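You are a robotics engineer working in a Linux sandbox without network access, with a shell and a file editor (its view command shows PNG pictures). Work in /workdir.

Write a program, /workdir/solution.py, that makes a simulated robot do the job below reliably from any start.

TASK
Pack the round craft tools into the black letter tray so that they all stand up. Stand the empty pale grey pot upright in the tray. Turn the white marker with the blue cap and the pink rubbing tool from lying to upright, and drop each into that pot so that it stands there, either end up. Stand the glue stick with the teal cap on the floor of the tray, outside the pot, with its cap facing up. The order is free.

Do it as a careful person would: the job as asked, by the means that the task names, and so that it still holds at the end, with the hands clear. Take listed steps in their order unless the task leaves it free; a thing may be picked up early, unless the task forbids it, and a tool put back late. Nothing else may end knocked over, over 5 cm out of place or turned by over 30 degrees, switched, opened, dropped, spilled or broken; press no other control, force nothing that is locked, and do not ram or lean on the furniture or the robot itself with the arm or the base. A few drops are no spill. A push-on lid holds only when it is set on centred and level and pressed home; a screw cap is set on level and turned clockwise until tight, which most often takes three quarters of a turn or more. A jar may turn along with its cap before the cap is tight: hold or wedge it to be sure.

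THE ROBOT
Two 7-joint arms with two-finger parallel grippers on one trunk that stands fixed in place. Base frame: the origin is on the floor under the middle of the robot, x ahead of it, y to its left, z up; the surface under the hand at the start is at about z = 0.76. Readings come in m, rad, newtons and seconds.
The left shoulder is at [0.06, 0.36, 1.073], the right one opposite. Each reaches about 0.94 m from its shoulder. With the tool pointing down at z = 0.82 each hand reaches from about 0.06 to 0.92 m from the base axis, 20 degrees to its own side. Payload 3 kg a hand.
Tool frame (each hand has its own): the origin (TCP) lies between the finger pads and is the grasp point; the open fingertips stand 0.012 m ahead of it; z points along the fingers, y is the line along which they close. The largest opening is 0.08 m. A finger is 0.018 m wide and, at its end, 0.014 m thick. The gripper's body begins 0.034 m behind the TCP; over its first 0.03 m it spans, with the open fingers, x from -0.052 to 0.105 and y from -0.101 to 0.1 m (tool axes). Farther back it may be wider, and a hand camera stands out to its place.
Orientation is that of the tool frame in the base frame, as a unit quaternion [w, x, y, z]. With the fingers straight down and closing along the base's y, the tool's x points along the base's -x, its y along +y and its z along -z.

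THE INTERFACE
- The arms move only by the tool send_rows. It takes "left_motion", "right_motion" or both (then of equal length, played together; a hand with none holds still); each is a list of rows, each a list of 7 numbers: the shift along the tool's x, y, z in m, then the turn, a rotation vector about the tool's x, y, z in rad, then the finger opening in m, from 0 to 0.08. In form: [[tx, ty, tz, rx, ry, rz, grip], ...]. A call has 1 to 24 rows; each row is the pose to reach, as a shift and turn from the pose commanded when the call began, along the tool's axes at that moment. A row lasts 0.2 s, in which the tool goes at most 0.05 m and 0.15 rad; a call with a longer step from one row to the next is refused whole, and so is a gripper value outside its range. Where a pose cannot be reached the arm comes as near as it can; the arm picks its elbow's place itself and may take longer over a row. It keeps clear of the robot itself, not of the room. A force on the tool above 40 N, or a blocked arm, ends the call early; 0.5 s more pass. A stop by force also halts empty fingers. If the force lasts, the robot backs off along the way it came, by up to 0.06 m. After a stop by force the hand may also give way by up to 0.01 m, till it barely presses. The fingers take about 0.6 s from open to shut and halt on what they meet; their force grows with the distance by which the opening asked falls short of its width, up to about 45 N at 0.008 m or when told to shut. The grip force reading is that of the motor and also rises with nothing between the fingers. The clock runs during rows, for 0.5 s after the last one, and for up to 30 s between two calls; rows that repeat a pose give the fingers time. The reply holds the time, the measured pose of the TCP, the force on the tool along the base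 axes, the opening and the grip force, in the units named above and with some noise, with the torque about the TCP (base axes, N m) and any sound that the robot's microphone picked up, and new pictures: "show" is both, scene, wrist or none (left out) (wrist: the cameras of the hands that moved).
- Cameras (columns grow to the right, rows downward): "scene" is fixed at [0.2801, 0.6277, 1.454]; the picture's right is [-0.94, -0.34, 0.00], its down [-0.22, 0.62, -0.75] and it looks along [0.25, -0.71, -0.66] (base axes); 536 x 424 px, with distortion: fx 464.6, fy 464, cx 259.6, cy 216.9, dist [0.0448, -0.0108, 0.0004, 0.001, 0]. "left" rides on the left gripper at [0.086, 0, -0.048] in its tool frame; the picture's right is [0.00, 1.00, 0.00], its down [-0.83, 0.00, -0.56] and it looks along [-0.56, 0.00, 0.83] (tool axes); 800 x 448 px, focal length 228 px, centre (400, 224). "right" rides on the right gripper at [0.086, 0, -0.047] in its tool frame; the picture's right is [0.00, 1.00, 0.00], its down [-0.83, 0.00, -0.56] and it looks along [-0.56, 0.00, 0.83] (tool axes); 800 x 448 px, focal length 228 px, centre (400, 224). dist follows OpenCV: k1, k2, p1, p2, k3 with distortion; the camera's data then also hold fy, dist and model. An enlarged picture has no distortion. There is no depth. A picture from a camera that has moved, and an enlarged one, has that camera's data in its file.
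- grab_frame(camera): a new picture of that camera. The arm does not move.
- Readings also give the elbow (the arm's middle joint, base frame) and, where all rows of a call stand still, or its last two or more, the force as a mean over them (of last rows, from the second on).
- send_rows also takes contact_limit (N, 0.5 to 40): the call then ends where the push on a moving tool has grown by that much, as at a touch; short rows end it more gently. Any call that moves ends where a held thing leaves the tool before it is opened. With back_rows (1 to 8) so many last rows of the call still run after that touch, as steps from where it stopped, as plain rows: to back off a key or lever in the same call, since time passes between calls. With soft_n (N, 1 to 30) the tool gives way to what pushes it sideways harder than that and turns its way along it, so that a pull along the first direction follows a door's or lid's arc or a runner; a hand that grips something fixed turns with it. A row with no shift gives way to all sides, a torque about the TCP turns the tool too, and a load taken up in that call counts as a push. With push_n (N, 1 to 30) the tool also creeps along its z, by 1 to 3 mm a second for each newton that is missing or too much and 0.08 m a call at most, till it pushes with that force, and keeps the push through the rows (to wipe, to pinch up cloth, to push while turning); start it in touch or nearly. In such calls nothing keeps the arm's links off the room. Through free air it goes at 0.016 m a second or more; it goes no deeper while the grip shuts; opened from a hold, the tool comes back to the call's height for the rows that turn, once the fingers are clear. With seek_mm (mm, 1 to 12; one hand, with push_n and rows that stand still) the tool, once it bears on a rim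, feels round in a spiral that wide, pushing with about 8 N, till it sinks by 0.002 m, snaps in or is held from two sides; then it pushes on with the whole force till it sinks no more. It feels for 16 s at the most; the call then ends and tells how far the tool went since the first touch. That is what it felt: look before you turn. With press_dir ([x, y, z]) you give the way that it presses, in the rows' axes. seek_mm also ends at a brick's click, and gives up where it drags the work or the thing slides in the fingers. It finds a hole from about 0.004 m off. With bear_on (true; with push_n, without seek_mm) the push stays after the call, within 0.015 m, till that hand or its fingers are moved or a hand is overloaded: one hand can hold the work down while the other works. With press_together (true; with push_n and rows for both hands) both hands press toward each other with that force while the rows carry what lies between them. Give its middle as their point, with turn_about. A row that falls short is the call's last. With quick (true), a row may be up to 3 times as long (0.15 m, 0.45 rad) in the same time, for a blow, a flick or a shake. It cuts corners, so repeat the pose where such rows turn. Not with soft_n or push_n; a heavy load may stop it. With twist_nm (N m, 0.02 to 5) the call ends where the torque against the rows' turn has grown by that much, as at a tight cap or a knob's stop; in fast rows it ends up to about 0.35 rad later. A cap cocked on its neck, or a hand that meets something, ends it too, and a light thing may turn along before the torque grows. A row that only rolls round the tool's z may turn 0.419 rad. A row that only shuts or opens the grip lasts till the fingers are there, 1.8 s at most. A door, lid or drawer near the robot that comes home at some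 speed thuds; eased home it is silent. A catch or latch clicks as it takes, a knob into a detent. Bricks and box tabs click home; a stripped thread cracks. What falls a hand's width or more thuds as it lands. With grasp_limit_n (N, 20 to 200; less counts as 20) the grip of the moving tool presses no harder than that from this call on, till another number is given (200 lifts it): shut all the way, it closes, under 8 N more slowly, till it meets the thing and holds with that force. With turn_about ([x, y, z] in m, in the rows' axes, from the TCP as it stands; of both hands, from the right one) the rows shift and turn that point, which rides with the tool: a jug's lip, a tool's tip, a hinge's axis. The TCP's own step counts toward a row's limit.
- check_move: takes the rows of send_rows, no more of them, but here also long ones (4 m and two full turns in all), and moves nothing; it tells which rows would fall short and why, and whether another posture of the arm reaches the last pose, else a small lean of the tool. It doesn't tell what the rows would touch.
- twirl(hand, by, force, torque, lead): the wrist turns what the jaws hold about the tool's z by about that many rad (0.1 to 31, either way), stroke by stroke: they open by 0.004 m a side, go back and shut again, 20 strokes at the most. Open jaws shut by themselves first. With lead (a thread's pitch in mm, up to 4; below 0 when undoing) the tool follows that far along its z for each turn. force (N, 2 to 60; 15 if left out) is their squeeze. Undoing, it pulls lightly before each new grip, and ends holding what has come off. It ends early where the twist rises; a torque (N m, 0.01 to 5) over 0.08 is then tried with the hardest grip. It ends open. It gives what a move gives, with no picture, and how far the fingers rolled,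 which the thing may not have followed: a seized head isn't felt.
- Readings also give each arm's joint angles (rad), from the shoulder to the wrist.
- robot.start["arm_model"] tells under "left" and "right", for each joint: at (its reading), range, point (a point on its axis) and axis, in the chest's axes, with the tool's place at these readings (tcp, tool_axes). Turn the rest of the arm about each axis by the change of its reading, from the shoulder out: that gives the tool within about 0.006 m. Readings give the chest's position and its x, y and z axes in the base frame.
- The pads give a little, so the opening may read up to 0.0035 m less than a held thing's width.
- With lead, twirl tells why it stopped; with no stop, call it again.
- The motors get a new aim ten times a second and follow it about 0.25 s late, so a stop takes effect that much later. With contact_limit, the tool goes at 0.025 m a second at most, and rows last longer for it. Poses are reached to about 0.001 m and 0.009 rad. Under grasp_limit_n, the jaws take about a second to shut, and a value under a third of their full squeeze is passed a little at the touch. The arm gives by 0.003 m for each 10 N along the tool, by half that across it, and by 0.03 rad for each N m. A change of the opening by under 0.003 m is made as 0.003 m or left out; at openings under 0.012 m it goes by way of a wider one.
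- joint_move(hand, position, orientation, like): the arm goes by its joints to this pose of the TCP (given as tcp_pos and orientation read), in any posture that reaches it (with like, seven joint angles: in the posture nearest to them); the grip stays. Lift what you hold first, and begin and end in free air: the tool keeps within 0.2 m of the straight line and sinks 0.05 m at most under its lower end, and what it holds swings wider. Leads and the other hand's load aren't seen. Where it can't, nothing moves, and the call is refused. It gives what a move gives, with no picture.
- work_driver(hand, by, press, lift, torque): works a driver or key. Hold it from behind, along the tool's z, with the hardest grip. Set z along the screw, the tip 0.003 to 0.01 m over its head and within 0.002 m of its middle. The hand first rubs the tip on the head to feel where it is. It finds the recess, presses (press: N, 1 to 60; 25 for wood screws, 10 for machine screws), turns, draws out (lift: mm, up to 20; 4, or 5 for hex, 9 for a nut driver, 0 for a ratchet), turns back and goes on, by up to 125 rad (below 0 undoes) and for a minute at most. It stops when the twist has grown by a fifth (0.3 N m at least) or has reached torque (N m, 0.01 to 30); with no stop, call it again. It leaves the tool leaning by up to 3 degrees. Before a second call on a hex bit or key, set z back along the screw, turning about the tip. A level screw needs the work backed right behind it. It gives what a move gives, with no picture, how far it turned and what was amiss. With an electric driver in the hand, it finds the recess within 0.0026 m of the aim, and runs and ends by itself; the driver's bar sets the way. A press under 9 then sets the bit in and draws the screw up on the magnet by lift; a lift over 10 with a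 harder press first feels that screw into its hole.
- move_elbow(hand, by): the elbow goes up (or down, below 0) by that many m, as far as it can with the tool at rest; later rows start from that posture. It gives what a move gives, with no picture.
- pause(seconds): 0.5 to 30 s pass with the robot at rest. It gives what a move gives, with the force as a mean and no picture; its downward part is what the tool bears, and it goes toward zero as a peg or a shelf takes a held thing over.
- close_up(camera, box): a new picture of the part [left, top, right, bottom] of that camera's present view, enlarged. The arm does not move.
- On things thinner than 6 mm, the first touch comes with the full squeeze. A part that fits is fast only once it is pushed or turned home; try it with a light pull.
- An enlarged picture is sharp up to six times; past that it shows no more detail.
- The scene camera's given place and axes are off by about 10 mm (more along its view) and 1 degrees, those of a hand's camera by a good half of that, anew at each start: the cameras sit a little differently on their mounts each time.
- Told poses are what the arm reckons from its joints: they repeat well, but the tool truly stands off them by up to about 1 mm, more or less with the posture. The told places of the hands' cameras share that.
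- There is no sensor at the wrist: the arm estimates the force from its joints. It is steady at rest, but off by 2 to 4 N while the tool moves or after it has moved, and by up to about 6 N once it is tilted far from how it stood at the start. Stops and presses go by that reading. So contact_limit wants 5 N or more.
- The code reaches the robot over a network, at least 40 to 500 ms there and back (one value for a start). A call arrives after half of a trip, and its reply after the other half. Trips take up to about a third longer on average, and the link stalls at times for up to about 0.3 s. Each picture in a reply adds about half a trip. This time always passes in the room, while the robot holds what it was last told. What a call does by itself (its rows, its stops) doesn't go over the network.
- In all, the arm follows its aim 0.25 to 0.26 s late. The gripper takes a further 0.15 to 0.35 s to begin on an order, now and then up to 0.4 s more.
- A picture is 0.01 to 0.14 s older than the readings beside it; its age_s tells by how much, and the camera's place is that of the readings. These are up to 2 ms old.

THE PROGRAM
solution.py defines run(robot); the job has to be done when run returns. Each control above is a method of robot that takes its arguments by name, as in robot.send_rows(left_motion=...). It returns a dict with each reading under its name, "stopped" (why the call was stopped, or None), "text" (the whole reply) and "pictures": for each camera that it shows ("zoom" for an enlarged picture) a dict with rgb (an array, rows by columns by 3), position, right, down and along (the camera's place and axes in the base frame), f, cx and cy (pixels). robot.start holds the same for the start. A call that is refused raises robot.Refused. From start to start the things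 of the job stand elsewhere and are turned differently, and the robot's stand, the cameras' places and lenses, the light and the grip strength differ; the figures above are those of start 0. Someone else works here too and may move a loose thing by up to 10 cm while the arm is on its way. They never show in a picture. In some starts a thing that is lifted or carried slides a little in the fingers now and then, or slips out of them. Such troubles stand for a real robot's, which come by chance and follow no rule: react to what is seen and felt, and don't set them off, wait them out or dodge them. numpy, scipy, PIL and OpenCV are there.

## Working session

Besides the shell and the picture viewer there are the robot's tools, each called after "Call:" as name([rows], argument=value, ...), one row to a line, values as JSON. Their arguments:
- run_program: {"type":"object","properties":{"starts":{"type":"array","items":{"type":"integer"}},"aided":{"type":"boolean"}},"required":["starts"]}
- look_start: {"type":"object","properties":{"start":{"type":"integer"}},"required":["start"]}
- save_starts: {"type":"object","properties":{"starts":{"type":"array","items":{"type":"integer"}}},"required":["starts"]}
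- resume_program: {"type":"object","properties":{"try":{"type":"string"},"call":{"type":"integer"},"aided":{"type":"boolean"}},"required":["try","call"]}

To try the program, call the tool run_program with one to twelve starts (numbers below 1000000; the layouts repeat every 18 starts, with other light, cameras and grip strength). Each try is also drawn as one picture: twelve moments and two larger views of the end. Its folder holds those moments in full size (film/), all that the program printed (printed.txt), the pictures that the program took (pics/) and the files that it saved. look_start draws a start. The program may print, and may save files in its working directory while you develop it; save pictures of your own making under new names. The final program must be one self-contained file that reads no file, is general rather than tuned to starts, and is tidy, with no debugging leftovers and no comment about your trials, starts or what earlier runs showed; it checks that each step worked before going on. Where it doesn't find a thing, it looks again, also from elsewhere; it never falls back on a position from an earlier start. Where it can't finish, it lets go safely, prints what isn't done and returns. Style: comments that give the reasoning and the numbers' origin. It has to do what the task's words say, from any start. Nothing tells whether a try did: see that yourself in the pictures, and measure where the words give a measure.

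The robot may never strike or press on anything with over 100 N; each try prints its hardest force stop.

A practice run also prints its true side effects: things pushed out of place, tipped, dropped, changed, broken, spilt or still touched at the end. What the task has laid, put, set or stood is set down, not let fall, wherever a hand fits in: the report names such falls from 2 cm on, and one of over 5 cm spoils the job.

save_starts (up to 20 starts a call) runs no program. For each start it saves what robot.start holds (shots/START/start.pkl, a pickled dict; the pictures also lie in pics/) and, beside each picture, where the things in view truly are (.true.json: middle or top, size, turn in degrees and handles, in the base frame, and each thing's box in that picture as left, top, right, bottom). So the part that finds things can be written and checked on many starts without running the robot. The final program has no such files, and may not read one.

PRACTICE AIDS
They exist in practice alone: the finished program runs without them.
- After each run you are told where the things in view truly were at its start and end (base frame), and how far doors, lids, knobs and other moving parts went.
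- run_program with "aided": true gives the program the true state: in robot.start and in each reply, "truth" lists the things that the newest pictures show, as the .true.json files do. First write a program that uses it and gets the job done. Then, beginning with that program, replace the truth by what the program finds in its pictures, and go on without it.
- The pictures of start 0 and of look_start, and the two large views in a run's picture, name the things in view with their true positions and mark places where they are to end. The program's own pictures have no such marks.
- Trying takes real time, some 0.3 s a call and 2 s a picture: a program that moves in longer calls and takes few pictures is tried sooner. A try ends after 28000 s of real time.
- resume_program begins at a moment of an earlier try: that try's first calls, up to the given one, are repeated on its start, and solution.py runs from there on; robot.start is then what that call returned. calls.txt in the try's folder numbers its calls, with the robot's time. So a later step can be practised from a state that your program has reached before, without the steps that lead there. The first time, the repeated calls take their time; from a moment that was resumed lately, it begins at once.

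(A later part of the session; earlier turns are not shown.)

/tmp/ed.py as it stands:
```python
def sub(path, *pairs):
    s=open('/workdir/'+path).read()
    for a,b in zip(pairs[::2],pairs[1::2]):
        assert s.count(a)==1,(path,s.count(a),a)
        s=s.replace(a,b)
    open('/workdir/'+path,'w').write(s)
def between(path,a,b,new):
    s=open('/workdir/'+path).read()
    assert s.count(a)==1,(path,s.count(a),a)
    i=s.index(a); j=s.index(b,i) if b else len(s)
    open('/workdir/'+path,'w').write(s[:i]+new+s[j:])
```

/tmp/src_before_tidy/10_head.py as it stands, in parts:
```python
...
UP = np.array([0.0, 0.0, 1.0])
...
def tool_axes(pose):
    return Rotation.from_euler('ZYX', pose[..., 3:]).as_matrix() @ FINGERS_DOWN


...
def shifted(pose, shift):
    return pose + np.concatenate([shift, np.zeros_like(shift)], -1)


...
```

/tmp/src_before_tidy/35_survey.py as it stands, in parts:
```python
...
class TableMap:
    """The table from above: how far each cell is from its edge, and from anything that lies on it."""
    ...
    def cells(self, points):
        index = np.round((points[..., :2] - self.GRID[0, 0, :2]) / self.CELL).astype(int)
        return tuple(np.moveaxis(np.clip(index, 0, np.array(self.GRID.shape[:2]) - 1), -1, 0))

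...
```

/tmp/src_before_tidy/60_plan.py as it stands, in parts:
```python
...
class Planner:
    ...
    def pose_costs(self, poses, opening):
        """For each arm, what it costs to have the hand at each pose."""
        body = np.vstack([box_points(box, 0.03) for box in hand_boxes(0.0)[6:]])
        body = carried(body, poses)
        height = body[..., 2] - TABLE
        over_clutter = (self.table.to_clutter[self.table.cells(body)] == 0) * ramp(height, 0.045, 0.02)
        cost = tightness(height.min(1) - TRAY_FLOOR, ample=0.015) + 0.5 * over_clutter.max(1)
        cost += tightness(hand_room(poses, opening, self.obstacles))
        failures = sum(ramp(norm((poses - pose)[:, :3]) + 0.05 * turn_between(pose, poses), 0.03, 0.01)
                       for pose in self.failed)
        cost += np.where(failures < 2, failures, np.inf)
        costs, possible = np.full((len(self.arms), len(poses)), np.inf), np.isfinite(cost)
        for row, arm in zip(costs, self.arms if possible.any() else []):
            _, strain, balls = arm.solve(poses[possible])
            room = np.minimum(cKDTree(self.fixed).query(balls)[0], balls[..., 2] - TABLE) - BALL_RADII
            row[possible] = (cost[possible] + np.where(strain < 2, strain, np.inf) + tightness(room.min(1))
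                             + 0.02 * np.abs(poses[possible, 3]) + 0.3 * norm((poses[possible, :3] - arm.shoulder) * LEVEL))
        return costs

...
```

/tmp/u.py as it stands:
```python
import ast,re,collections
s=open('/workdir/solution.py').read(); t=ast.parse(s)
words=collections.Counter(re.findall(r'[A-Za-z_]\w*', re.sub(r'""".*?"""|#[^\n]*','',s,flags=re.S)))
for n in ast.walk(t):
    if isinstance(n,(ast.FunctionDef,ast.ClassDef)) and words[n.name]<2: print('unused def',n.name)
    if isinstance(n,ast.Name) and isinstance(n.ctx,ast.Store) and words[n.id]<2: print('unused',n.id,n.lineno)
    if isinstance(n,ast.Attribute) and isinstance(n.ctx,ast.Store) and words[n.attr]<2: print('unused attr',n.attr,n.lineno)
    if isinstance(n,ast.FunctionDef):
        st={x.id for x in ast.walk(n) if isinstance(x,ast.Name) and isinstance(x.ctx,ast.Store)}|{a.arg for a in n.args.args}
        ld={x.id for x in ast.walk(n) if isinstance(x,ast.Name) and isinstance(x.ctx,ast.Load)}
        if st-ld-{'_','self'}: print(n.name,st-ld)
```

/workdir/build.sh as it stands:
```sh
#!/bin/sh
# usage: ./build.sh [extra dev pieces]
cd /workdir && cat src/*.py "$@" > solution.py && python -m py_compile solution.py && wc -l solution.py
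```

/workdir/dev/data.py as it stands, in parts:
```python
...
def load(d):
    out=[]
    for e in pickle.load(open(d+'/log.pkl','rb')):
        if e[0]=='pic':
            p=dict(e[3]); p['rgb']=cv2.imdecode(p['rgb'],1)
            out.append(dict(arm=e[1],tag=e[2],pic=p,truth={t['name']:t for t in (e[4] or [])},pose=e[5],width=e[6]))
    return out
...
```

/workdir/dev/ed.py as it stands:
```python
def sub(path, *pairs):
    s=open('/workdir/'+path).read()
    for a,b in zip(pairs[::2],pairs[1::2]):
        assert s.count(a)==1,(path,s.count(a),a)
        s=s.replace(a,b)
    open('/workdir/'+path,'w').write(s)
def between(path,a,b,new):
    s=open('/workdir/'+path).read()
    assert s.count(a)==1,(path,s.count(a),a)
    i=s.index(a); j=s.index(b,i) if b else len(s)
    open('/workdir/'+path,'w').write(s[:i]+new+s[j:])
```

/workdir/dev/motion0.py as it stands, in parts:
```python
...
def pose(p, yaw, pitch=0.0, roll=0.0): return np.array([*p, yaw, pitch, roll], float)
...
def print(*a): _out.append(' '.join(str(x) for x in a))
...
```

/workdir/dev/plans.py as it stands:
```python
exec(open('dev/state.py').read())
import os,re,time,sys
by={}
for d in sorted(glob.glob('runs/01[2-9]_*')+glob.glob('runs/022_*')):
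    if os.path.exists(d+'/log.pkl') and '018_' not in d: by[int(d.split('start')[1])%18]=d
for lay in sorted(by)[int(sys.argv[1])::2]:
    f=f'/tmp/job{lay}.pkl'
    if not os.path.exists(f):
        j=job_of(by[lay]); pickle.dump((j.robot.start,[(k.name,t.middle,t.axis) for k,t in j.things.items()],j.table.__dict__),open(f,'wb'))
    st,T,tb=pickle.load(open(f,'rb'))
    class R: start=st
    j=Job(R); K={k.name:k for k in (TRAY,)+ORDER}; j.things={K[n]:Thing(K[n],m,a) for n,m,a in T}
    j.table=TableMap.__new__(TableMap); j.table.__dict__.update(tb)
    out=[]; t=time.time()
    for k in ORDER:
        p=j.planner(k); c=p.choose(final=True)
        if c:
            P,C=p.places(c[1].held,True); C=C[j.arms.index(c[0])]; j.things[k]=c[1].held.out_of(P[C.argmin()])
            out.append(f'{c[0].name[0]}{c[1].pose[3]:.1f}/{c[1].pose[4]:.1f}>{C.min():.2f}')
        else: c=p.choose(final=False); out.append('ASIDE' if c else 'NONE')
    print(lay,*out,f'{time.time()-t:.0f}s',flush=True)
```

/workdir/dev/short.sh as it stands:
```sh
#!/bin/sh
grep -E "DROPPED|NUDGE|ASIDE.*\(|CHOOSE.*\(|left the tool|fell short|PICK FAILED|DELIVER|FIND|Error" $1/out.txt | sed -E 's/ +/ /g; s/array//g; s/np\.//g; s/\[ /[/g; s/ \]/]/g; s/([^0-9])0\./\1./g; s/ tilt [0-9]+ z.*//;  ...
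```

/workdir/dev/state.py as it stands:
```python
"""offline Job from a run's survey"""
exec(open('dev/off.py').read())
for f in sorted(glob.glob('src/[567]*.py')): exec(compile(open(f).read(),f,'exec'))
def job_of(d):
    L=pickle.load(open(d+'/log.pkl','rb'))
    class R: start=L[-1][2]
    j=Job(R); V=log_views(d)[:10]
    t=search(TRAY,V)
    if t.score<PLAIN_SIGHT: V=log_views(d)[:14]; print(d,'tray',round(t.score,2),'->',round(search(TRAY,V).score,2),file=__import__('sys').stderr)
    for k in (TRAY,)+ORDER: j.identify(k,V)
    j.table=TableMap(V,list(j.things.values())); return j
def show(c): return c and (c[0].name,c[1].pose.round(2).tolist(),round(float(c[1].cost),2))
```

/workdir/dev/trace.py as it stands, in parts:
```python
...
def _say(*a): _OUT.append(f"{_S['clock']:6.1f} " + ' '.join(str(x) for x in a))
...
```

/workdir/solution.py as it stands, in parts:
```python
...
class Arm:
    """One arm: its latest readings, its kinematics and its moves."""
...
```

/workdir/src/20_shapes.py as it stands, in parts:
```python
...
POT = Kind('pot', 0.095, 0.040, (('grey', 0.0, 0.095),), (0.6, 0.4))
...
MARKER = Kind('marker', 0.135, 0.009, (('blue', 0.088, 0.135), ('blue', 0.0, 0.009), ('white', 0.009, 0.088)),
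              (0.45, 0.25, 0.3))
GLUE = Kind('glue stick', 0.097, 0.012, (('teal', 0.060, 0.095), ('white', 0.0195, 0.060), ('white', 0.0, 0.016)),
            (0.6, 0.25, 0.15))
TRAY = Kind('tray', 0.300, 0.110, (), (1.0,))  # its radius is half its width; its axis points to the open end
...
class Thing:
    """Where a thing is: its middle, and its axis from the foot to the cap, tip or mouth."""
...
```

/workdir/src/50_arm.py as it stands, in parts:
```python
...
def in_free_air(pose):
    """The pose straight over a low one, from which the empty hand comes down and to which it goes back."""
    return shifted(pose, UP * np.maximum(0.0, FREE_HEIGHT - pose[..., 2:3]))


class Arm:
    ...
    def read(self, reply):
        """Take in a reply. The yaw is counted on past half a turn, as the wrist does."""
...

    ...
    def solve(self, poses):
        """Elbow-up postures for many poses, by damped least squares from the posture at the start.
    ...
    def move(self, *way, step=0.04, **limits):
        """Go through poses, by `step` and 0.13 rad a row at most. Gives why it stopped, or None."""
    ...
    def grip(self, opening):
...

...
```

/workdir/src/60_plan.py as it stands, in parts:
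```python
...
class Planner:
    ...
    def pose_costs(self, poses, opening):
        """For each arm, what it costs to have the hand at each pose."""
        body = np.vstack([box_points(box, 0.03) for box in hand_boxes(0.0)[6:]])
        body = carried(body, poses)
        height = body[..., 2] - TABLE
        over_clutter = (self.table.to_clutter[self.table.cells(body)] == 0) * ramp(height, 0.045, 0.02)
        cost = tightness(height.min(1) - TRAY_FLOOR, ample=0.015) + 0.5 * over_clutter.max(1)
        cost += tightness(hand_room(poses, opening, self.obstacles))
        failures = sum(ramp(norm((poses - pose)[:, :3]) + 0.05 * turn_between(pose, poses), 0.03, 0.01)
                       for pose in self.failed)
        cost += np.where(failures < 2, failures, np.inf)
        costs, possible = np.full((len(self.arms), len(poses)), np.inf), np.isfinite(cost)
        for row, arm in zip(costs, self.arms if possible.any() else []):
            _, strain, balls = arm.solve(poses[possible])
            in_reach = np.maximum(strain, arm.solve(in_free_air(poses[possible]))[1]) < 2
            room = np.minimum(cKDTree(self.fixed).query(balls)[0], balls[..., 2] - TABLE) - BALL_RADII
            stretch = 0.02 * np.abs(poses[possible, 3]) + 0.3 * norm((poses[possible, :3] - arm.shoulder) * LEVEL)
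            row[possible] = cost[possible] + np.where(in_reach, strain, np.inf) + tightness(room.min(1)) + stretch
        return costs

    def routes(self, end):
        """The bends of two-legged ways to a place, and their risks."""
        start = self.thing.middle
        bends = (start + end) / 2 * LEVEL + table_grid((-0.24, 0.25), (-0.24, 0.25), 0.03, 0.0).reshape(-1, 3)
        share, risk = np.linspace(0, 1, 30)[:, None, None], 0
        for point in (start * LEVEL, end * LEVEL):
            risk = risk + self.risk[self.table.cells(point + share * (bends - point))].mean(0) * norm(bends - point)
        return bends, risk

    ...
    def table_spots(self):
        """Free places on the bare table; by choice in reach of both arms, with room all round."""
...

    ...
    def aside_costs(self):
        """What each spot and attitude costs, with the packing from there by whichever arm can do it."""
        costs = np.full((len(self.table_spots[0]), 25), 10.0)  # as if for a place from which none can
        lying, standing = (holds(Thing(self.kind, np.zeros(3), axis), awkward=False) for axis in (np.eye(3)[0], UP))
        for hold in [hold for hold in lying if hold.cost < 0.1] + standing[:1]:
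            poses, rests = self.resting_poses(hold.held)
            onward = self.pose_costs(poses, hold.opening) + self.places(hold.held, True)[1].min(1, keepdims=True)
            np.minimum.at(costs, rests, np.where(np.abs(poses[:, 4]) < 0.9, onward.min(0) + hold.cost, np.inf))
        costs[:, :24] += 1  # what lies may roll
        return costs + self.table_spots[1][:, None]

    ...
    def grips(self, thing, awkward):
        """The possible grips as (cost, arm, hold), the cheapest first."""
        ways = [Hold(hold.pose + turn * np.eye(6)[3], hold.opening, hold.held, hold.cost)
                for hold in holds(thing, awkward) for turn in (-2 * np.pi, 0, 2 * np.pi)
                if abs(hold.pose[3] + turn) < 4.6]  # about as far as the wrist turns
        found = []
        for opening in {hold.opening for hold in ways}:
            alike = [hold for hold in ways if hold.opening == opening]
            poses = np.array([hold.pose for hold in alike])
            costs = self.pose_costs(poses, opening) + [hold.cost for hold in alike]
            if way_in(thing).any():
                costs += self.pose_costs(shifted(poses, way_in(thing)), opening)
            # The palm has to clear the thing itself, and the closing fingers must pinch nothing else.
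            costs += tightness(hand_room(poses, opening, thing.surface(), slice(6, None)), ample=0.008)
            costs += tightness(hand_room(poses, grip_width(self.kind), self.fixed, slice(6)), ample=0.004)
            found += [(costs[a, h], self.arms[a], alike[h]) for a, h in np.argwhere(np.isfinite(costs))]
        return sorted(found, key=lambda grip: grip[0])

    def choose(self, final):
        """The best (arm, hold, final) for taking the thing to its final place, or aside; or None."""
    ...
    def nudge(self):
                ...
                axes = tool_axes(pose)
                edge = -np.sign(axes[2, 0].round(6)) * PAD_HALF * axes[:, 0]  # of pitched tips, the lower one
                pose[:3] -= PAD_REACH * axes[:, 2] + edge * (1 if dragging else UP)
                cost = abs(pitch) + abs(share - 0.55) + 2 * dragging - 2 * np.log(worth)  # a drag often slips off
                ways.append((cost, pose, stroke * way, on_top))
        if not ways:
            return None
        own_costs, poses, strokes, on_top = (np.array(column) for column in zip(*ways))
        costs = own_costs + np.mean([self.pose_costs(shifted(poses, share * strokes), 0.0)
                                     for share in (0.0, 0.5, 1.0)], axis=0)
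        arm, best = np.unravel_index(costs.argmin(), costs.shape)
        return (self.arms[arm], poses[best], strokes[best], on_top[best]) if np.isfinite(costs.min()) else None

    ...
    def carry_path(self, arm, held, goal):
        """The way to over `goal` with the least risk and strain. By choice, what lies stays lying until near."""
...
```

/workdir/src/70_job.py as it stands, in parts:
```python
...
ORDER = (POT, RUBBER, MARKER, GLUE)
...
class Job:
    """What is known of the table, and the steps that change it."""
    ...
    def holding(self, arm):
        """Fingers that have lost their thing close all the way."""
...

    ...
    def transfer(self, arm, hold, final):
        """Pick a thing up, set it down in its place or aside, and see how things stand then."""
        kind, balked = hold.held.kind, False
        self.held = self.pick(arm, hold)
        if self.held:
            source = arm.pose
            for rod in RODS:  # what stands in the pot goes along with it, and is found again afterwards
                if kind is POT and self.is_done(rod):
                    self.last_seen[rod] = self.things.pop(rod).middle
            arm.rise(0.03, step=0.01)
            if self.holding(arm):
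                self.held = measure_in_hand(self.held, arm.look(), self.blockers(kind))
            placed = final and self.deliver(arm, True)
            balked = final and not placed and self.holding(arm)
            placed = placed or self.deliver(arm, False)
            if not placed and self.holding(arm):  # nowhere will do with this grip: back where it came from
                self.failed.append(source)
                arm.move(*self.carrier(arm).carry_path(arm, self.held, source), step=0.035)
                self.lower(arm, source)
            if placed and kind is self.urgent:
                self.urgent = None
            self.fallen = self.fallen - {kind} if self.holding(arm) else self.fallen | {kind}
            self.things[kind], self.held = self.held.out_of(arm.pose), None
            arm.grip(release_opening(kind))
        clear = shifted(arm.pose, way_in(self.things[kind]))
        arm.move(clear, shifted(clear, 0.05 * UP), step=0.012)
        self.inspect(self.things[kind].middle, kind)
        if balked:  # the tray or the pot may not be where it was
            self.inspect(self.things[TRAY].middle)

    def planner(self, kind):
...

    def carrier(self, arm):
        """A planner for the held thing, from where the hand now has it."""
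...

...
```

```bash
cd /workdir && python - <<'E'
exec(open('dev/ed.py').read())
sub('src/60_plan.py', """            in_reach = np.maximum(strain, arm.solve(in_free_air(poses[possible]))[1]) < 2
""", "", "np.where(in_reach, strain, np.inf)", "np.where(strain < 2, strain, np.inf)",
"""    def routes(self, end):
""", """    def landing_costs(self, poses, opening):
        \"\"\"The same for poses to which the empty hand comes down: the arm must reach the air over them too.\"\"\"
        costs = self.pose_costs(poses, opening)
        possible = np.isfinite(costs).any(0)
        for row, arm in zip(costs, self.arms if possible.any() else []):
            row[possible] += np.where(arm.solve(in_free_air(poses[possible]))[1] < 2, 0.0, np.inf)
        return costs

    def routes(self, end):
""", "costs = self.pose_costs(poses, opening) + [hold.cost for hold in alike]", "costs = self.landing_costs(poses, opening) + [hold.cost for hold in alike]",
"np.mean([self.pose_costs(shifted(poses, share * strokes), 0.0)", "np.mean([self.landing_costs(shifted(poses, share * strokes), 0.0)",
"onward = self.pose_costs(poses, hold.opening)", "onward = self.landing_costs(poses, hold.opening)")
E
(python dev/plans.py 0 > /tmp/a0 & python dev/plans.py 1 > /tmp/a1; wait); sort -n /tmp/a0 /tmp/a1 > /tmp/after; diff <(cut -d' ' -f1-5 /tmp/before) <(cut -d' ' -f1-5 /tmp/after); cut -d' ' -f6 /tmp/after | xargs
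cat > dev/laypot.py <<'E'


# ---- development: lay the pot down first, on the table or along the tray
_dl = Job.deliver
def _deliver(self, arm, final):
    if getattr(self, '_laid', False) or self.held is None or self.held.kind is not POT or not self.holding(arm):
        return _dl(self, arm, final)
    g = np.random.default_rng(int(abs(self.robot.start['pictures']['scene']['position'][0]) * 1e5))
    pl = self.carrier(arm); tray = self.things[TRAY]
    for _ in range(600):
        p = pl.table_spots[0][g.integers(len(pl.table_spots[0]))]
        goal = arm.pose.copy(); goal[4] = g.choice([-.85, .85]); goal[3] = g.uniform(-1.5, 3)
        goal[:3] = p + .068 * UP - tool_axes(goal) @ self.held.middle
        if np.isfinite(pl.pose_costs(goal[None], .04)[self.arms.index(arm)]).all() and self.table.to_edge[self.table.cells(p)] > .1: break
    self._laid = True
    if arm.move(*pl.carry_path(arm, self.held, goal), step=.035): return False
    arm.move(goal, step=.005); arm.grip(.04); arm.move(shifted(arm.pose, -.05 * tool_axes(goal)[:, 2])); arm.grip(0.0); _say('DROPPED pot')
    return False
Job.deliver = _deliver
_td = Job.todo
Job.todo = lambda self: [k for k in _td(self) if k is POT]
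E
./build.sh dev/trace.py dev/laypot.py
```

```text
18c18
< 17 l-0.0/0.0>1.26 l-2.4/0.5>1.20 l2.1/0.7>2.10 l-0.5/0.0>1.60
---
> 17 l-0.0/0.0>1.26 l-2.4/0.5>1.20 ASIDE l-0.5/0.0>1.60
4s 5s 4s 4s 5s 4s 4s 4s 4s 4s 4s 4s 4s 4s 4s 4s 4s 10s
1799 solution.py
```

Call:
run_program(starts=[147,150,152,156], aided=true)

```text
start 147: the program ran to its end; ended at 187 s after 94 calls; force stops 0; side effects: none; picture: runs/024_start147/film.png
truly, at the start (base frame, m): brush pot middle [0.465, 0.043, 0.807], turned 100.0 degrees; tray top [0.445, -0.373, 0.764], turned -165.0 degrees; marker pen middle [0.431, 0.364, 0.769], turned 50.0 degrees; burnisher middle [0.769, 0.078, 0.772], turned -140.0 degrees; glue stick middle [0.381, 0.12, 0.808], turned 152.0 degrees; white backing board middle [0.733, 0.268, 0.761], turned -77.0 degrees; spent backing paper middle [0.762, 0.234, 0.763], its own corners [[0.734, 0.248, 0.763], [0.732, 0.222, 0.763], [0.79, 0.225, 0.763], [0.792, 0.241, 0.763]], 100% lying open; printout middle [0.801, 0.304, 0.763], its own corners [[0.741, 0.379, 0.763], [0.744, 0.227, 0.763], [0.86, 0.229, 0.763], [0.857, 0.381, 0.761]], 100% lying open; olive sprig transfer middle [0.79, 0.113, 0.767], its own corners [[0.79, 0.126, 0.767], [0.754, 0.097, 0.767], [0.823, 0.111, 0.767], [0.828, 0.13, 0.767]], 100% lying open; lid middle [0.91, 0.4, 0.839], turned -100.0 degrees; bare wood plaque middle [0.71, 0.47, 0.766], turned -87.0 degrees; small leaf transfer middle [0.782, -0.194, 0.76], its own corners [[0.746, -0.188, 0.76], [0.769, -0.205, 0.76], [0.796, -0.204, 0.76], [0.818, -0.186, 0.76]], 100% lying open; chalk paint pot middle [0.91, 0.4, 0.801], turned -100.0 degrees; framed sign middle [0.8, 0.0, 0.767], turned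 -90.0 degrees; paint brush middle [0.815, 0.47, 0.767], turned 88.0 degrees
truly, at the end (base frame, m): brush pot middle [0.419, -0.304, 0.811], turned -156.0 degrees; tray top [0.445, -0.373, 0.764], turned -165.0 degrees; marker pen middle [0.431, 0.364, 0.769], turned 50.0 degrees; burnisher middle [0.769, 0.078, 0.772], turned -140.0 degrees; glue stick middle [0.381, 0.12, 0.808], turned 152.0 degrees; old wood plaque middle [0.7, 0.665, 0.766], turned -94.0 degrees
truly, parts that move: glue gun switch slides from 0 (shut) to 8 (open) mm: 0 at the start, 0 to 0 on the way, 0 at the end; glue gun trigger slides from 0 (shut) to 12 (open) mm: -0 at the start, -0 to -0 on the way, -0 at the end; loaded glue stick slides from 0 (shut) to 50 (open) mm: 0 at the start, 0 to 0 on the way, 0 at the end
Not standing in place: rubbing tool, marker, glue stick.
tries [2, 0, 0, 0] cpu 29 lean [85, 90]

start 150: the program ran to its end; ended at 211 s after 122 calls; force stops 0; side effects: none; picture: runs/024_start150/film.png
truly, at the start (base frame, m): brush pot middle [0.485, 0.033, 0.807], turned -106.0 degrees; tray top [0.415, -0.327, 0.764], turned 149.0 degrees; marker pen middle [0.432, 0.294, 0.769], turned -63.0 degrees; burnisher middle [0.719, 0.128, 0.772], turned -140.0 degrees; glue stick middle [0.307, 0.055, 0.808], turned -89.0 degrees; letter tray middle [0.415, -0.327, 0.792], turned 149.0 degrees; glue gun switch middle [0.635, -0.39, 0.792], slid to 0.0 (shut 0.0, open 0.008); glue gun trigger middle [0.67, -0.358, 0.775], slid to -0.0 (shut 0.0, open 0.012); hot glue gun middle [0.67, -0.355, 0.775], turned -90.0 degrees; small leaf transfer middle [0.732, -0.144, 0.76], its own corners [[0.696, -0.138, 0.76], [0.719, -0.155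, 0.76], [0.746, -0.154, 0.76], [0.768, -0.136, 0.76]], 100% lying open; silicone glue mat middle [0.675, -0.37, 0.761], turned -88.0 degrees; white backing board middle [0.683, 0.318, 0.761], turned -77.0 degrees; loaded glue stick middle [0.635, -0.423, 0.776], slid to 0.0 (shut 0.0, open 0.05); spent backing paper middle [0.712, 0.284, 0.763], its own corners [[0.684, 0.298, 0.763], [0.682, 0.272, 0.763], [0.74, 0.275, 0.763], [0.742, 0.291, 0.763]], 100% lying open; large leaf transfer middle [0.786, -0.165, 0.76], its own corners [[0.769, -0.14, 0.76], [0.754, -0.165, 0.76], [0.801, -0.192, 0.76], [0.821, -0.166, 0.76]], 100% lying open
truly, at the end (base frame, m): brush pot middle [0.438, -0.271, 0.811], turned 12.0 degrees; tray top [0.415, -0.327, 0.764], turned 149.0 degrees; marker pen middle [0.432, 0.294, 0.769], turned -63.0 degrees; burnisher middle [0.719, 0.128, 0.772], turned -140.0 degrees; glue stick middle [0.307, 0.055, 0.808], turned -89.0 degrees
truly, parts that move: glue gun switch slides from 0 (shut) to 8 (open) mm: 0 at the start, 0 to 0 on the way, 0 at the end; glue gun trigger slides from 0 (shut) to 12 (open) mm: -0 at the start, -0 to -0 on the way, -0 at the end; loaded glue stick slides from 0 (shut) to 50 (open) mm: 0 at the start, 0 to 0 on the way, 0 at the end
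Not standing in place: rubbing tool, marker, glue stick.
tries [3, 0, 0, 0] cpu 32 lean [84, 89]

start 152: the program ran to its end; ended at 313 s after 157 calls; force stops 0; side effects: none; picture: runs/024_start152/film.png
truly, at the start (base frame, m): brush pot middle [0.569, 0.142, 0.807], turned 8.0 degrees; tray top [0.474, -0.325, 0.764], turned 103.0 degrees; marker pen middle [0.513, 0.295, 0.769], turned -114.0 degrees; burnisher middle [0.769, 0.078, 0.772], turned -140.0 degrees; glue stick middle [0.412, -0.142, 0.808], turned 21.0 degrees; white backing board middle [0.733, 0.268, 0.761], turned -77.0 degrees; letter tray middle [0.474, -0.325, 0.792], turned 103.0 degrees; spent backing paper middle [0.762, 0.234, 0.763], its own corners [[0.734, 0.248, 0.763], [0.732, 0.222, 0.763], [0.79, 0.225, 0.763], [0.792, 0.241, 0.763]], 100% lying open; printout middle [0.801, 0.304, 0.763], its own corners [[0.741, 0.379, 0.763], [0.744, 0.227, 0.763], [0.86, 0.229, 0.763], [0.857, 0.381, 0.761]], 100% lying open; olive sprig transfer middle [0.79, 0.113, 0.767], its own corners [[0.79, 0.126, 0.767], [0.754, 0.097, 0.767], [0.823, 0.111, 0.767], [0.828, 0.13, 0.767]], 100% lying open; lid middle [0.91, 0.4, 0.839], turned -100.0 degrees; bare wood plaque middle [0.71, 0.47, 0.766], turned -87.0 degrees; chalk paint pot middle [0.91, 0.4, 0.801], turned -100.0 degrees; small leaf transfer middle [0.782, -0.194, 0.76], its own corners [[0.746, -0.188, 0.76], [0.769, -0.205, 0.76], [0.796, -0.204, 0.76], [0.818, -0.186, 0.76]], 100% lying open; paint brush middle [0.815, 0.47, 0.767], turned 88.0 degrees; glue gun switch middle [0.685, -0.44, 0.792], slid to 0.0 (shut 0.0, open 0.008)
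truly, at the end (base frame, m): brush pot middle [0.54, -0.303, 0.811], turned 47.0 degrees; tray top [0.474, -0.325, 0.764], turned 103.0 degrees; marker pen middle [0.513, 0.295, 0.769], turned -114.0 degrees; burnisher middle [0.769, 0.078, 0.772], turned -140.0 degrees; glue stick middle [0.412, -0.142, 0.808], turned 21.0 degrees; old wood plaque middle [0.7, 0.665, 0.766], turned -94.0 degrees
truly, parts that move: glue gun switch slides from 0 (shut) to 8 (open) mm: 0 at the start, 0 to 0 on the way, 0 at the end; glue gun trigger slides from 0 (shut) to 12 (open) mm: -0 at the start, -0 to -0 on the way, -0 at the end; loaded glue stick slides from 0 (shut) to 50 (open) mm: 0 at the start, 0 to 0 on the way, 0 at the end
Not standing in place: rubbing tool, marker, glue stick.
tries [3, 0, 0, 0] cpu 70 lean [83, 89]

start 156: the program ran to its end; ended at 156 s after 97 calls; force stops 0; side effects: none; picture: runs/024_start156/film.png
truly, at the start (base frame, m): brush pot middle [0.551, 0.157, 0.807], turned 32.0 degrees; tray top [0.522, -0.381, 0.764], turned -178.0 degrees; marker pen middle [0.445, 0.32, 0.769], turned 67.0 degrees; burnisher middle [0.819, 0.078, 0.772], turned -140.0 degrees; glue stick middle [0.416, 0.066, 0.808], turned 23.0 degrees; small leaf transfer middle [0.832, -0.194, 0.76], its own corners [[0.796, -0.188, 0.76], [0.819, -0.205, 0.76], [0.846, -0.204, 0.76], [0.868, -0.186, 0.76]], 100% lying open; letter tray middle [0.522, -0.381, 0.792], turned -178.0 degrees; glue gun switch middle [0.735, -0.44, 0.792], slid to 0.0 (shut 0.0, open 0.008); glue gun trigger middle [0.77, -0.408, 0.775], slid to -0.0 (shut 0.0, open 0.012); hot glue gun middle [0.77, -0.405, 0.775], turned -90.0 degrees; white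 backing board middle [0.783, 0.268, 0.761], turned -77.0 degrees; large leaf transfer middle [0.886, -0.215, 0.76], its own corners [[0.869, -0.19, 0.76], [0.854, -0.215, 0.76], [0.901, -0.242, 0.76], [0.921, -0.216, 0.76]], 100% lying open; silicone glue mat middle [0.775, -0.42, 0.761], turned -88.0 degrees
truly, at the end (base frame, m): brush pot middle [0.519, -0.313, 0.811], turned 140.0 degrees; tray top [0.522, -0.381, 0.764], turned -177.0 degrees; marker pen middle [0.445, 0.32, 0.769], turned 67.0 degrees; burnisher middle [0.819, 0.078, 0.772], turned -140.0 degrees; glue stick middle [0.416, 0.066, 0.808], turned 23.0 degrees
truly, parts that move: glue gun switch slides from 0 (shut) to 8 (open) mm: 0 at the start, 0 to 0 on the way, 0 at the end; glue gun trigger slides from 0 (shut) to 12 (open) mm: -0 at the start, -0 to -0 on the way, -0 at the end; loaded glue stick slides from 0 (shut) to 50 (open) mm: 0 at the start, 0 to 0 on the way, 0 at the end
Not standing in place: rubbing tool, marker, glue stick.
tries [2, 0, 0, 0] cpu 28 lean [85, 90]
```

```bash
cd /workdir && cp dev/good_v2.py solution.py; for s in 147 150 152 156; do echo == $s; dev/short.sh runs/024_start$s | awk '/DROPPED/{f=1} f' | grep -v "DELIVER aside False"; grep "search pot" runs/024_start$s/out.txt | sed -E 's/.*tilt ([0-9]+) z.*/\1/' | xargs; done
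cat > /tmp/t.py <<'E'
exec(open('dev/state.py').read())
st,T,tb=pickle.load(open('/tmp/job17.pkl','rb'))
class R: start=st
a=Arm(R,'left'); np.set_printoptions(precision=2,suppress=True,linewidth=160)
P=np.array([[.36,.235,z,2.1,.7,0] for z in (.776,.82,.86,.9,.95,1.0)])
j,s,b=a.solve(P)
for x in zip(P[:,2],j,s): print(x[0],x[1],round(x[2],2))
E
python /tmp/t.py
```

```text
== 147
 98.6 DROPPED pot
 115.6 CHOOSE pot ('left',([.658,-.099,.841,-. ,. ,.]),.029,.0)
0 0 0 0
== 150
 89.1 DROPPED pot
 91.9 STOP fell short short by [-.009 .009 -.061 . . .] {'step': .012} [.3,-.7,-.5] [.705,1.325,.175,.403,-.185,2.265,-.021]
 93.0 STOP fell short short by [-.001 .001 -.072 . . .] {} [.7,.0,-1.5] [.705,1.258,.162,.428,-.171,2.306,-.021]
 102.9 CHOOSE pot ('right',([.534,.004,.799,2.317,.893,-.]),.029,.09)
 128.9 PICK FAILED
 143.7 CHOOSE pot ('right',([.602,-.078,.799,-.921,.87 ,-.]),.029,.09)
0 90 90 0 0
== 152
 92.2 DROPPED pot
 162.5 SLIP
 205.6 CHOOSE pot ('left',([.541,.132,.842,-. ,. ,.]),.029,.0)
 221.7 PICK FAILED
 238.0 CHOOSE pot ('left',([.6 ,.113,.842,-. ,. ,.]),.029,.0)
0 0 0 0 0
== 156
 82.9 DROPPED pot
 97.3 CHOOSE pot ('left',([.604,.079,.841,-. ,. ,.]),.029,.0)
0 0 0 0
0.776 [ 0.49  0.22 -0.2   2.84  2.28  0.67  0.15] 0.49
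0.82 [ 0.6   0.02 -0.29  2.9   2.17  0.55  0.3 ] 0.67
0.86 [ 0.71 -0.18 -0.37  2.94  2.03  0.42  0.47] 0.83
0.9 [ 0.85 -0.4  -0.48  2.99  1.8   0.25  0.71] 6.53
0.95 [ 0.51 -0.66 -0.13  3.12  1.28  0.34  1.31] 93.89
1.0 [ 0.26 -0.88  0.06  3.13  1.04  0.58  1.6 ] 101.56
```

```bash
cd /workdir && grep -l "REFUSED" runs/01[4-9]*/out.txt runs/02*/out.txt | xargs; for d in 014_start107 022_start143; do grep -A4 "CHOOSE marker.*(" runs/$d/out.txt | head -5 | sed -E 's/ +/ /g; s/array//g' | cut -c1-140; done; grep -h REFUSED runs/01[4-9]*/out.txt runs/02*/out.txt | cut -c1-90 | head
```

```text
runs/014_start86/out.txt runs/019_start120/out.txt
 167.8 CHOOSE marker 0.4 s ('left', ([0.361, 0.235, 0.776, 2.081, 0.647, 0. ]), 0.042, 0.05)
 182.2 #28 track mar [0.382 0.196 0.769] tilt 90 yaw 119 sc 0.57 ERR [-1 -1 0] tilt 0 z [0.76, 0.778] was 0.83/1.00
 186.5 #29 track GONE was 0.02/1.00
 186.5 PICK FAILED
 201.7 #33 search mar [0.33 0.147 0.77 ] tilt 90 yaw 122 sc 0.76 ERR [2 0 1] tilt 144 z [0.755, 0.783] seen 4
 610.9 CHOOSE marker 0.7 s ('left', ([0.36 , 0.235, 0.776, 2.08 , 0.647, 0. ]), 0.042, 0.05)
 626.6 #96 track mar [0.382 0.197 0.769] tilt 90 yaw 119 sc 0.56 ERR [-1 0 0] tilt 0 z [0.76, 0.778] was 0.82/1.00
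 630.8 #97 track mar [0.382 0.197 0.769] tilt 90 yaw 119 sc 0.56 ERR [-1 0 0] tilt 0 z [0.76, 0.778] was 0.77/1.00
 633.5 #98 track mar [0.382 0.197 0.769] tilt 90 yaw 120 sc 0.48 ERR [-1 0 0] tilt 0 z [0.76, 0.778] was 0.69/1.00
 637.6 grip 0.0191 None
 117.4   REFUSED left [0.42 0.7  1.1 ] it found no way there; nothing moved
 240.8   REFUSED right [0.784 0.006 1.006] it found no way there; nothing moved
 314.7   REFUSED right [0.767 0.022 1.006] it found no way there; nothing moved
```

```bash
cd /workdir && python - <<'E'
exec(open('dev/ed.py').read())
sub('src/60_plan.py', '''        """The same for poses to which the empty hand comes down: the arm must reach the air over them too."""
''', '''        """The same for poses to which the empty hand comes down. The wrist has to turn that far in the air
        over them too; else the arm arrives twisted round, and can't carry anything far."""
''', """            row[possible] += np.where(arm.solve(in_free_air(poses[possible]))[1] < 2, 0.0, np.inf)
""", """            twist = arm.solve(in_free_air(poses[possible]))[0][:, 6]
            row[possible] += np.where(twist == twist.clip(*arm.limits[:, 6]), 0.0, np.inf)
""", "onward = self.landing_costs(poses, hold.opening)", "onward = self.pose_costs(poses, hold.opening)")
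E
(python dev/plans.py 0 > /tmp/a0 & python dev/plans.py 1 > /tmp/a1; wait); sort -n /tmp/a0 /tmp/a1 > /tmp/after; diff <(cut -d' ' -f1-5 /tmp/before) <(cut -d' ' -f1-5 /tmp/after) && echo same plans; ./build.sh dev/trace.py
```

```text
same plans
1780 solution.py
```

Call:
resume_program(try="022_start140", call=157, aided=true)

```text
start 140: the program ran to its end; ended at 633 s after 197 calls; force stops 0; side effects: none; picture: runs/025_start140/film.png
truly, at the start (base frame, m): brush pot middle [0.548, 0.026, 0.807], turned -123.0 degrees; tray top [0.53, -0.273, 0.764], turned -180.0 degrees; marker pen middle [0.505, 0.37, 0.769], turned -175.0 degrees; burnisher middle [0.769, 0.128, 0.772], turned -140.0 degrees; glue stick middle [0.577, 0.144, 0.808], turned -30.0 degrees; letter tray middle [0.53, -0.273, 0.792], turned -180.0 degrees; glue gun switch middle [0.685, -0.39, 0.792], slid to 0.0 (shut 0.0, open 0.008); hot glue gun middle [0.72, -0.355, 0.775], turned -90.0 degrees; glue gun trigger middle [0.72, -0.358, 0.775], slid to -0.0 (shut 0.0, open 0.012); loaded glue stick middle [0.685, -0.423, 0.776], slid to 0.0 (shut 0.0, open 0.05); silicone glue mat middle [0.725, -0.37, 0.761], turned -88.0 degrees; small leaf transfer middle [0.782, -0.144, 0.76], its own corners [[0.746, -0.139, 0.76], [0.769, -0.155, 0.76], [0.796, -0.154, 0.76], [0.818, -0.136, 0.76]], 100% lying open; white backing board middle [0.733, 0.318, 0.761], turned -77.0 degrees; spent backing paper middle [0.762, 0.284, 0.763], its own corners [[0.734, 0.298, 0.763], [0.732, 0.272, 0.763], [0.79, 0.274, 0.763], [0.792, 0.29, 0.763]], 100% lying open; large leaf transfer middle [0.836, -0.165, 0.76], its own corners [[0.819, -0.14, 0.76], [0.804, -0.165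, 0.76], [0.851, -0.192, 0.76], [0.87, -0.167, 0.76]], 100% lying open; bare wood plaque middle [0.71, 0.52, 0.766], turned -87.0 degrees
truly, at the end (base frame, m): brush pot middle [0.514, -0.211, 0.811], turned -77.0 degrees; tray top [0.53, -0.273, 0.764], turned -180.0 degrees; marker pen middle [0.527, -0.196, 0.835], turned 96.0 degrees; burnisher middle [0.5, -0.232, 0.825], turned -123.0 degrees; glue stick middle [0.593, -0.17, 0.812], turned 25.0 degrees; old wood plaque middle [0.7, 0.715, 0.766], turned -94.0 degrees
truly, parts that move: glue gun switch slides from 0 (shut) to 8 (open) mm: 0 at the start, 0 to 0 on the way, 0 at the end; glue gun trigger slides from 0 (shut) to 12 (open) mm: -0 at the start, -0 to -0 on the way, -0 at the end; loaded glue stick slides from 0 (shut) to 50 (open) mm: 0 at the start, 0 to 0 on the way, 0 at the end
All four things stand in the tray.
tries [0, 0, 5, 1] cpu 69 lean [12, 1]
```

```bash
cd /workdir && dev/short.sh runs/025_start140
```

```text
 316.0 NUDGE marker ('right',([.598,-.304,.796,2.784,. ,.]),([-.026,.01 ,-.]),True_)
 375.9 ASIDE marker ('right',([.533,-.287,.784,-2.134,.656,-.221]),.026,1.15)
 412.5 DELIVER aside True
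 426.7 CHOOSE marker ('right',([.383,.077,.776,2.34 ,.639,-.]),.042,.05)
 452.0 SLIP
 452.0 DELIVER final False
 452.0 DELIVER aside False
 465.7 CHOOSE marker ('right',([.404,.051,.775,2.299,.653,.]),.042,.05)
 491.1 SLIP
 491.1 DELIVER final False
 491.1 DELIVER aside False
 505.2 CHOOSE marker ('right',([.446,-.007,.775,2.32 ,.645,.]),.042,.05)
 554.4 CHOOSE glue stick ('right',([.576,.144,.841,2.443,-.925,.]),.048,.05)
```

```bash
cd /workdir && python - <<'E'
exec(open('dev/ed.py').read())
sub('src/70_job.py', """            self.fallen = self.fallen - {kind} if self.holding(arm) else self.fallen | {kind}
""", """            if self.holding(arm):
                self.fallen.discard(kind)
            else:
                self.fallen.add(kind)
                print(f'The {kind.name} slipped out of the fingers.')
""")
E
cat > /tmp/t.py <<'E'
exec(open('dev/state.py').read())
st,T,tb=pickle.load(open('/tmp/job3.pkl','rb'))
class R: start=st
j=Job(R); K={k.name:k for k in (TRAY,)+ORDER}; j.things={K[n]:Thing(K[n],m,a) for n,m,a in T}
j.table=TableMap.__new__(TableMap); j.table.__dict__.update(tb)
for k in (GLUE,POT,MARKER):
  for final in (True,False):
    p=j.planner(k); p.to_others=p.to_others*0
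    try: print(k.name,final,show(p.choose(final)))
    except Exception as e:
        import traceback; print(k.name,final,traceback.format_exc()[-420:])
E
python /tmp/t.py
```

```text
glue stick True None
glue stick False None
pot True None
pot False None
marker True ('left', [0.46, 0.4, 0.78, 0.86, 0.64, -0.0], 0.05)
marker False None
```

```bash
cd /workdir && ./build.sh && awk 'length>120' solution.py; python /tmp/u.py; python -m pyflakes solution.py 2>&1 | head; grep -n -i -E "start [0-9]|trial|earlier|debug|open\(|pickle|truth|layout|runs?/" solution.py; grep -n "print(" solution.py
```

```text
1715 solution.py
unused def run
python3.13: No module named pyflakes
1598:                print(f'The {kind.name} slipped out of the fingers.')
1706:        print('Not standing in place: ' + ', '.join(undone) + '.' if undone else 'All four things stand in the tray.')
1714:        print('The robot refused a move:', refusal)
```

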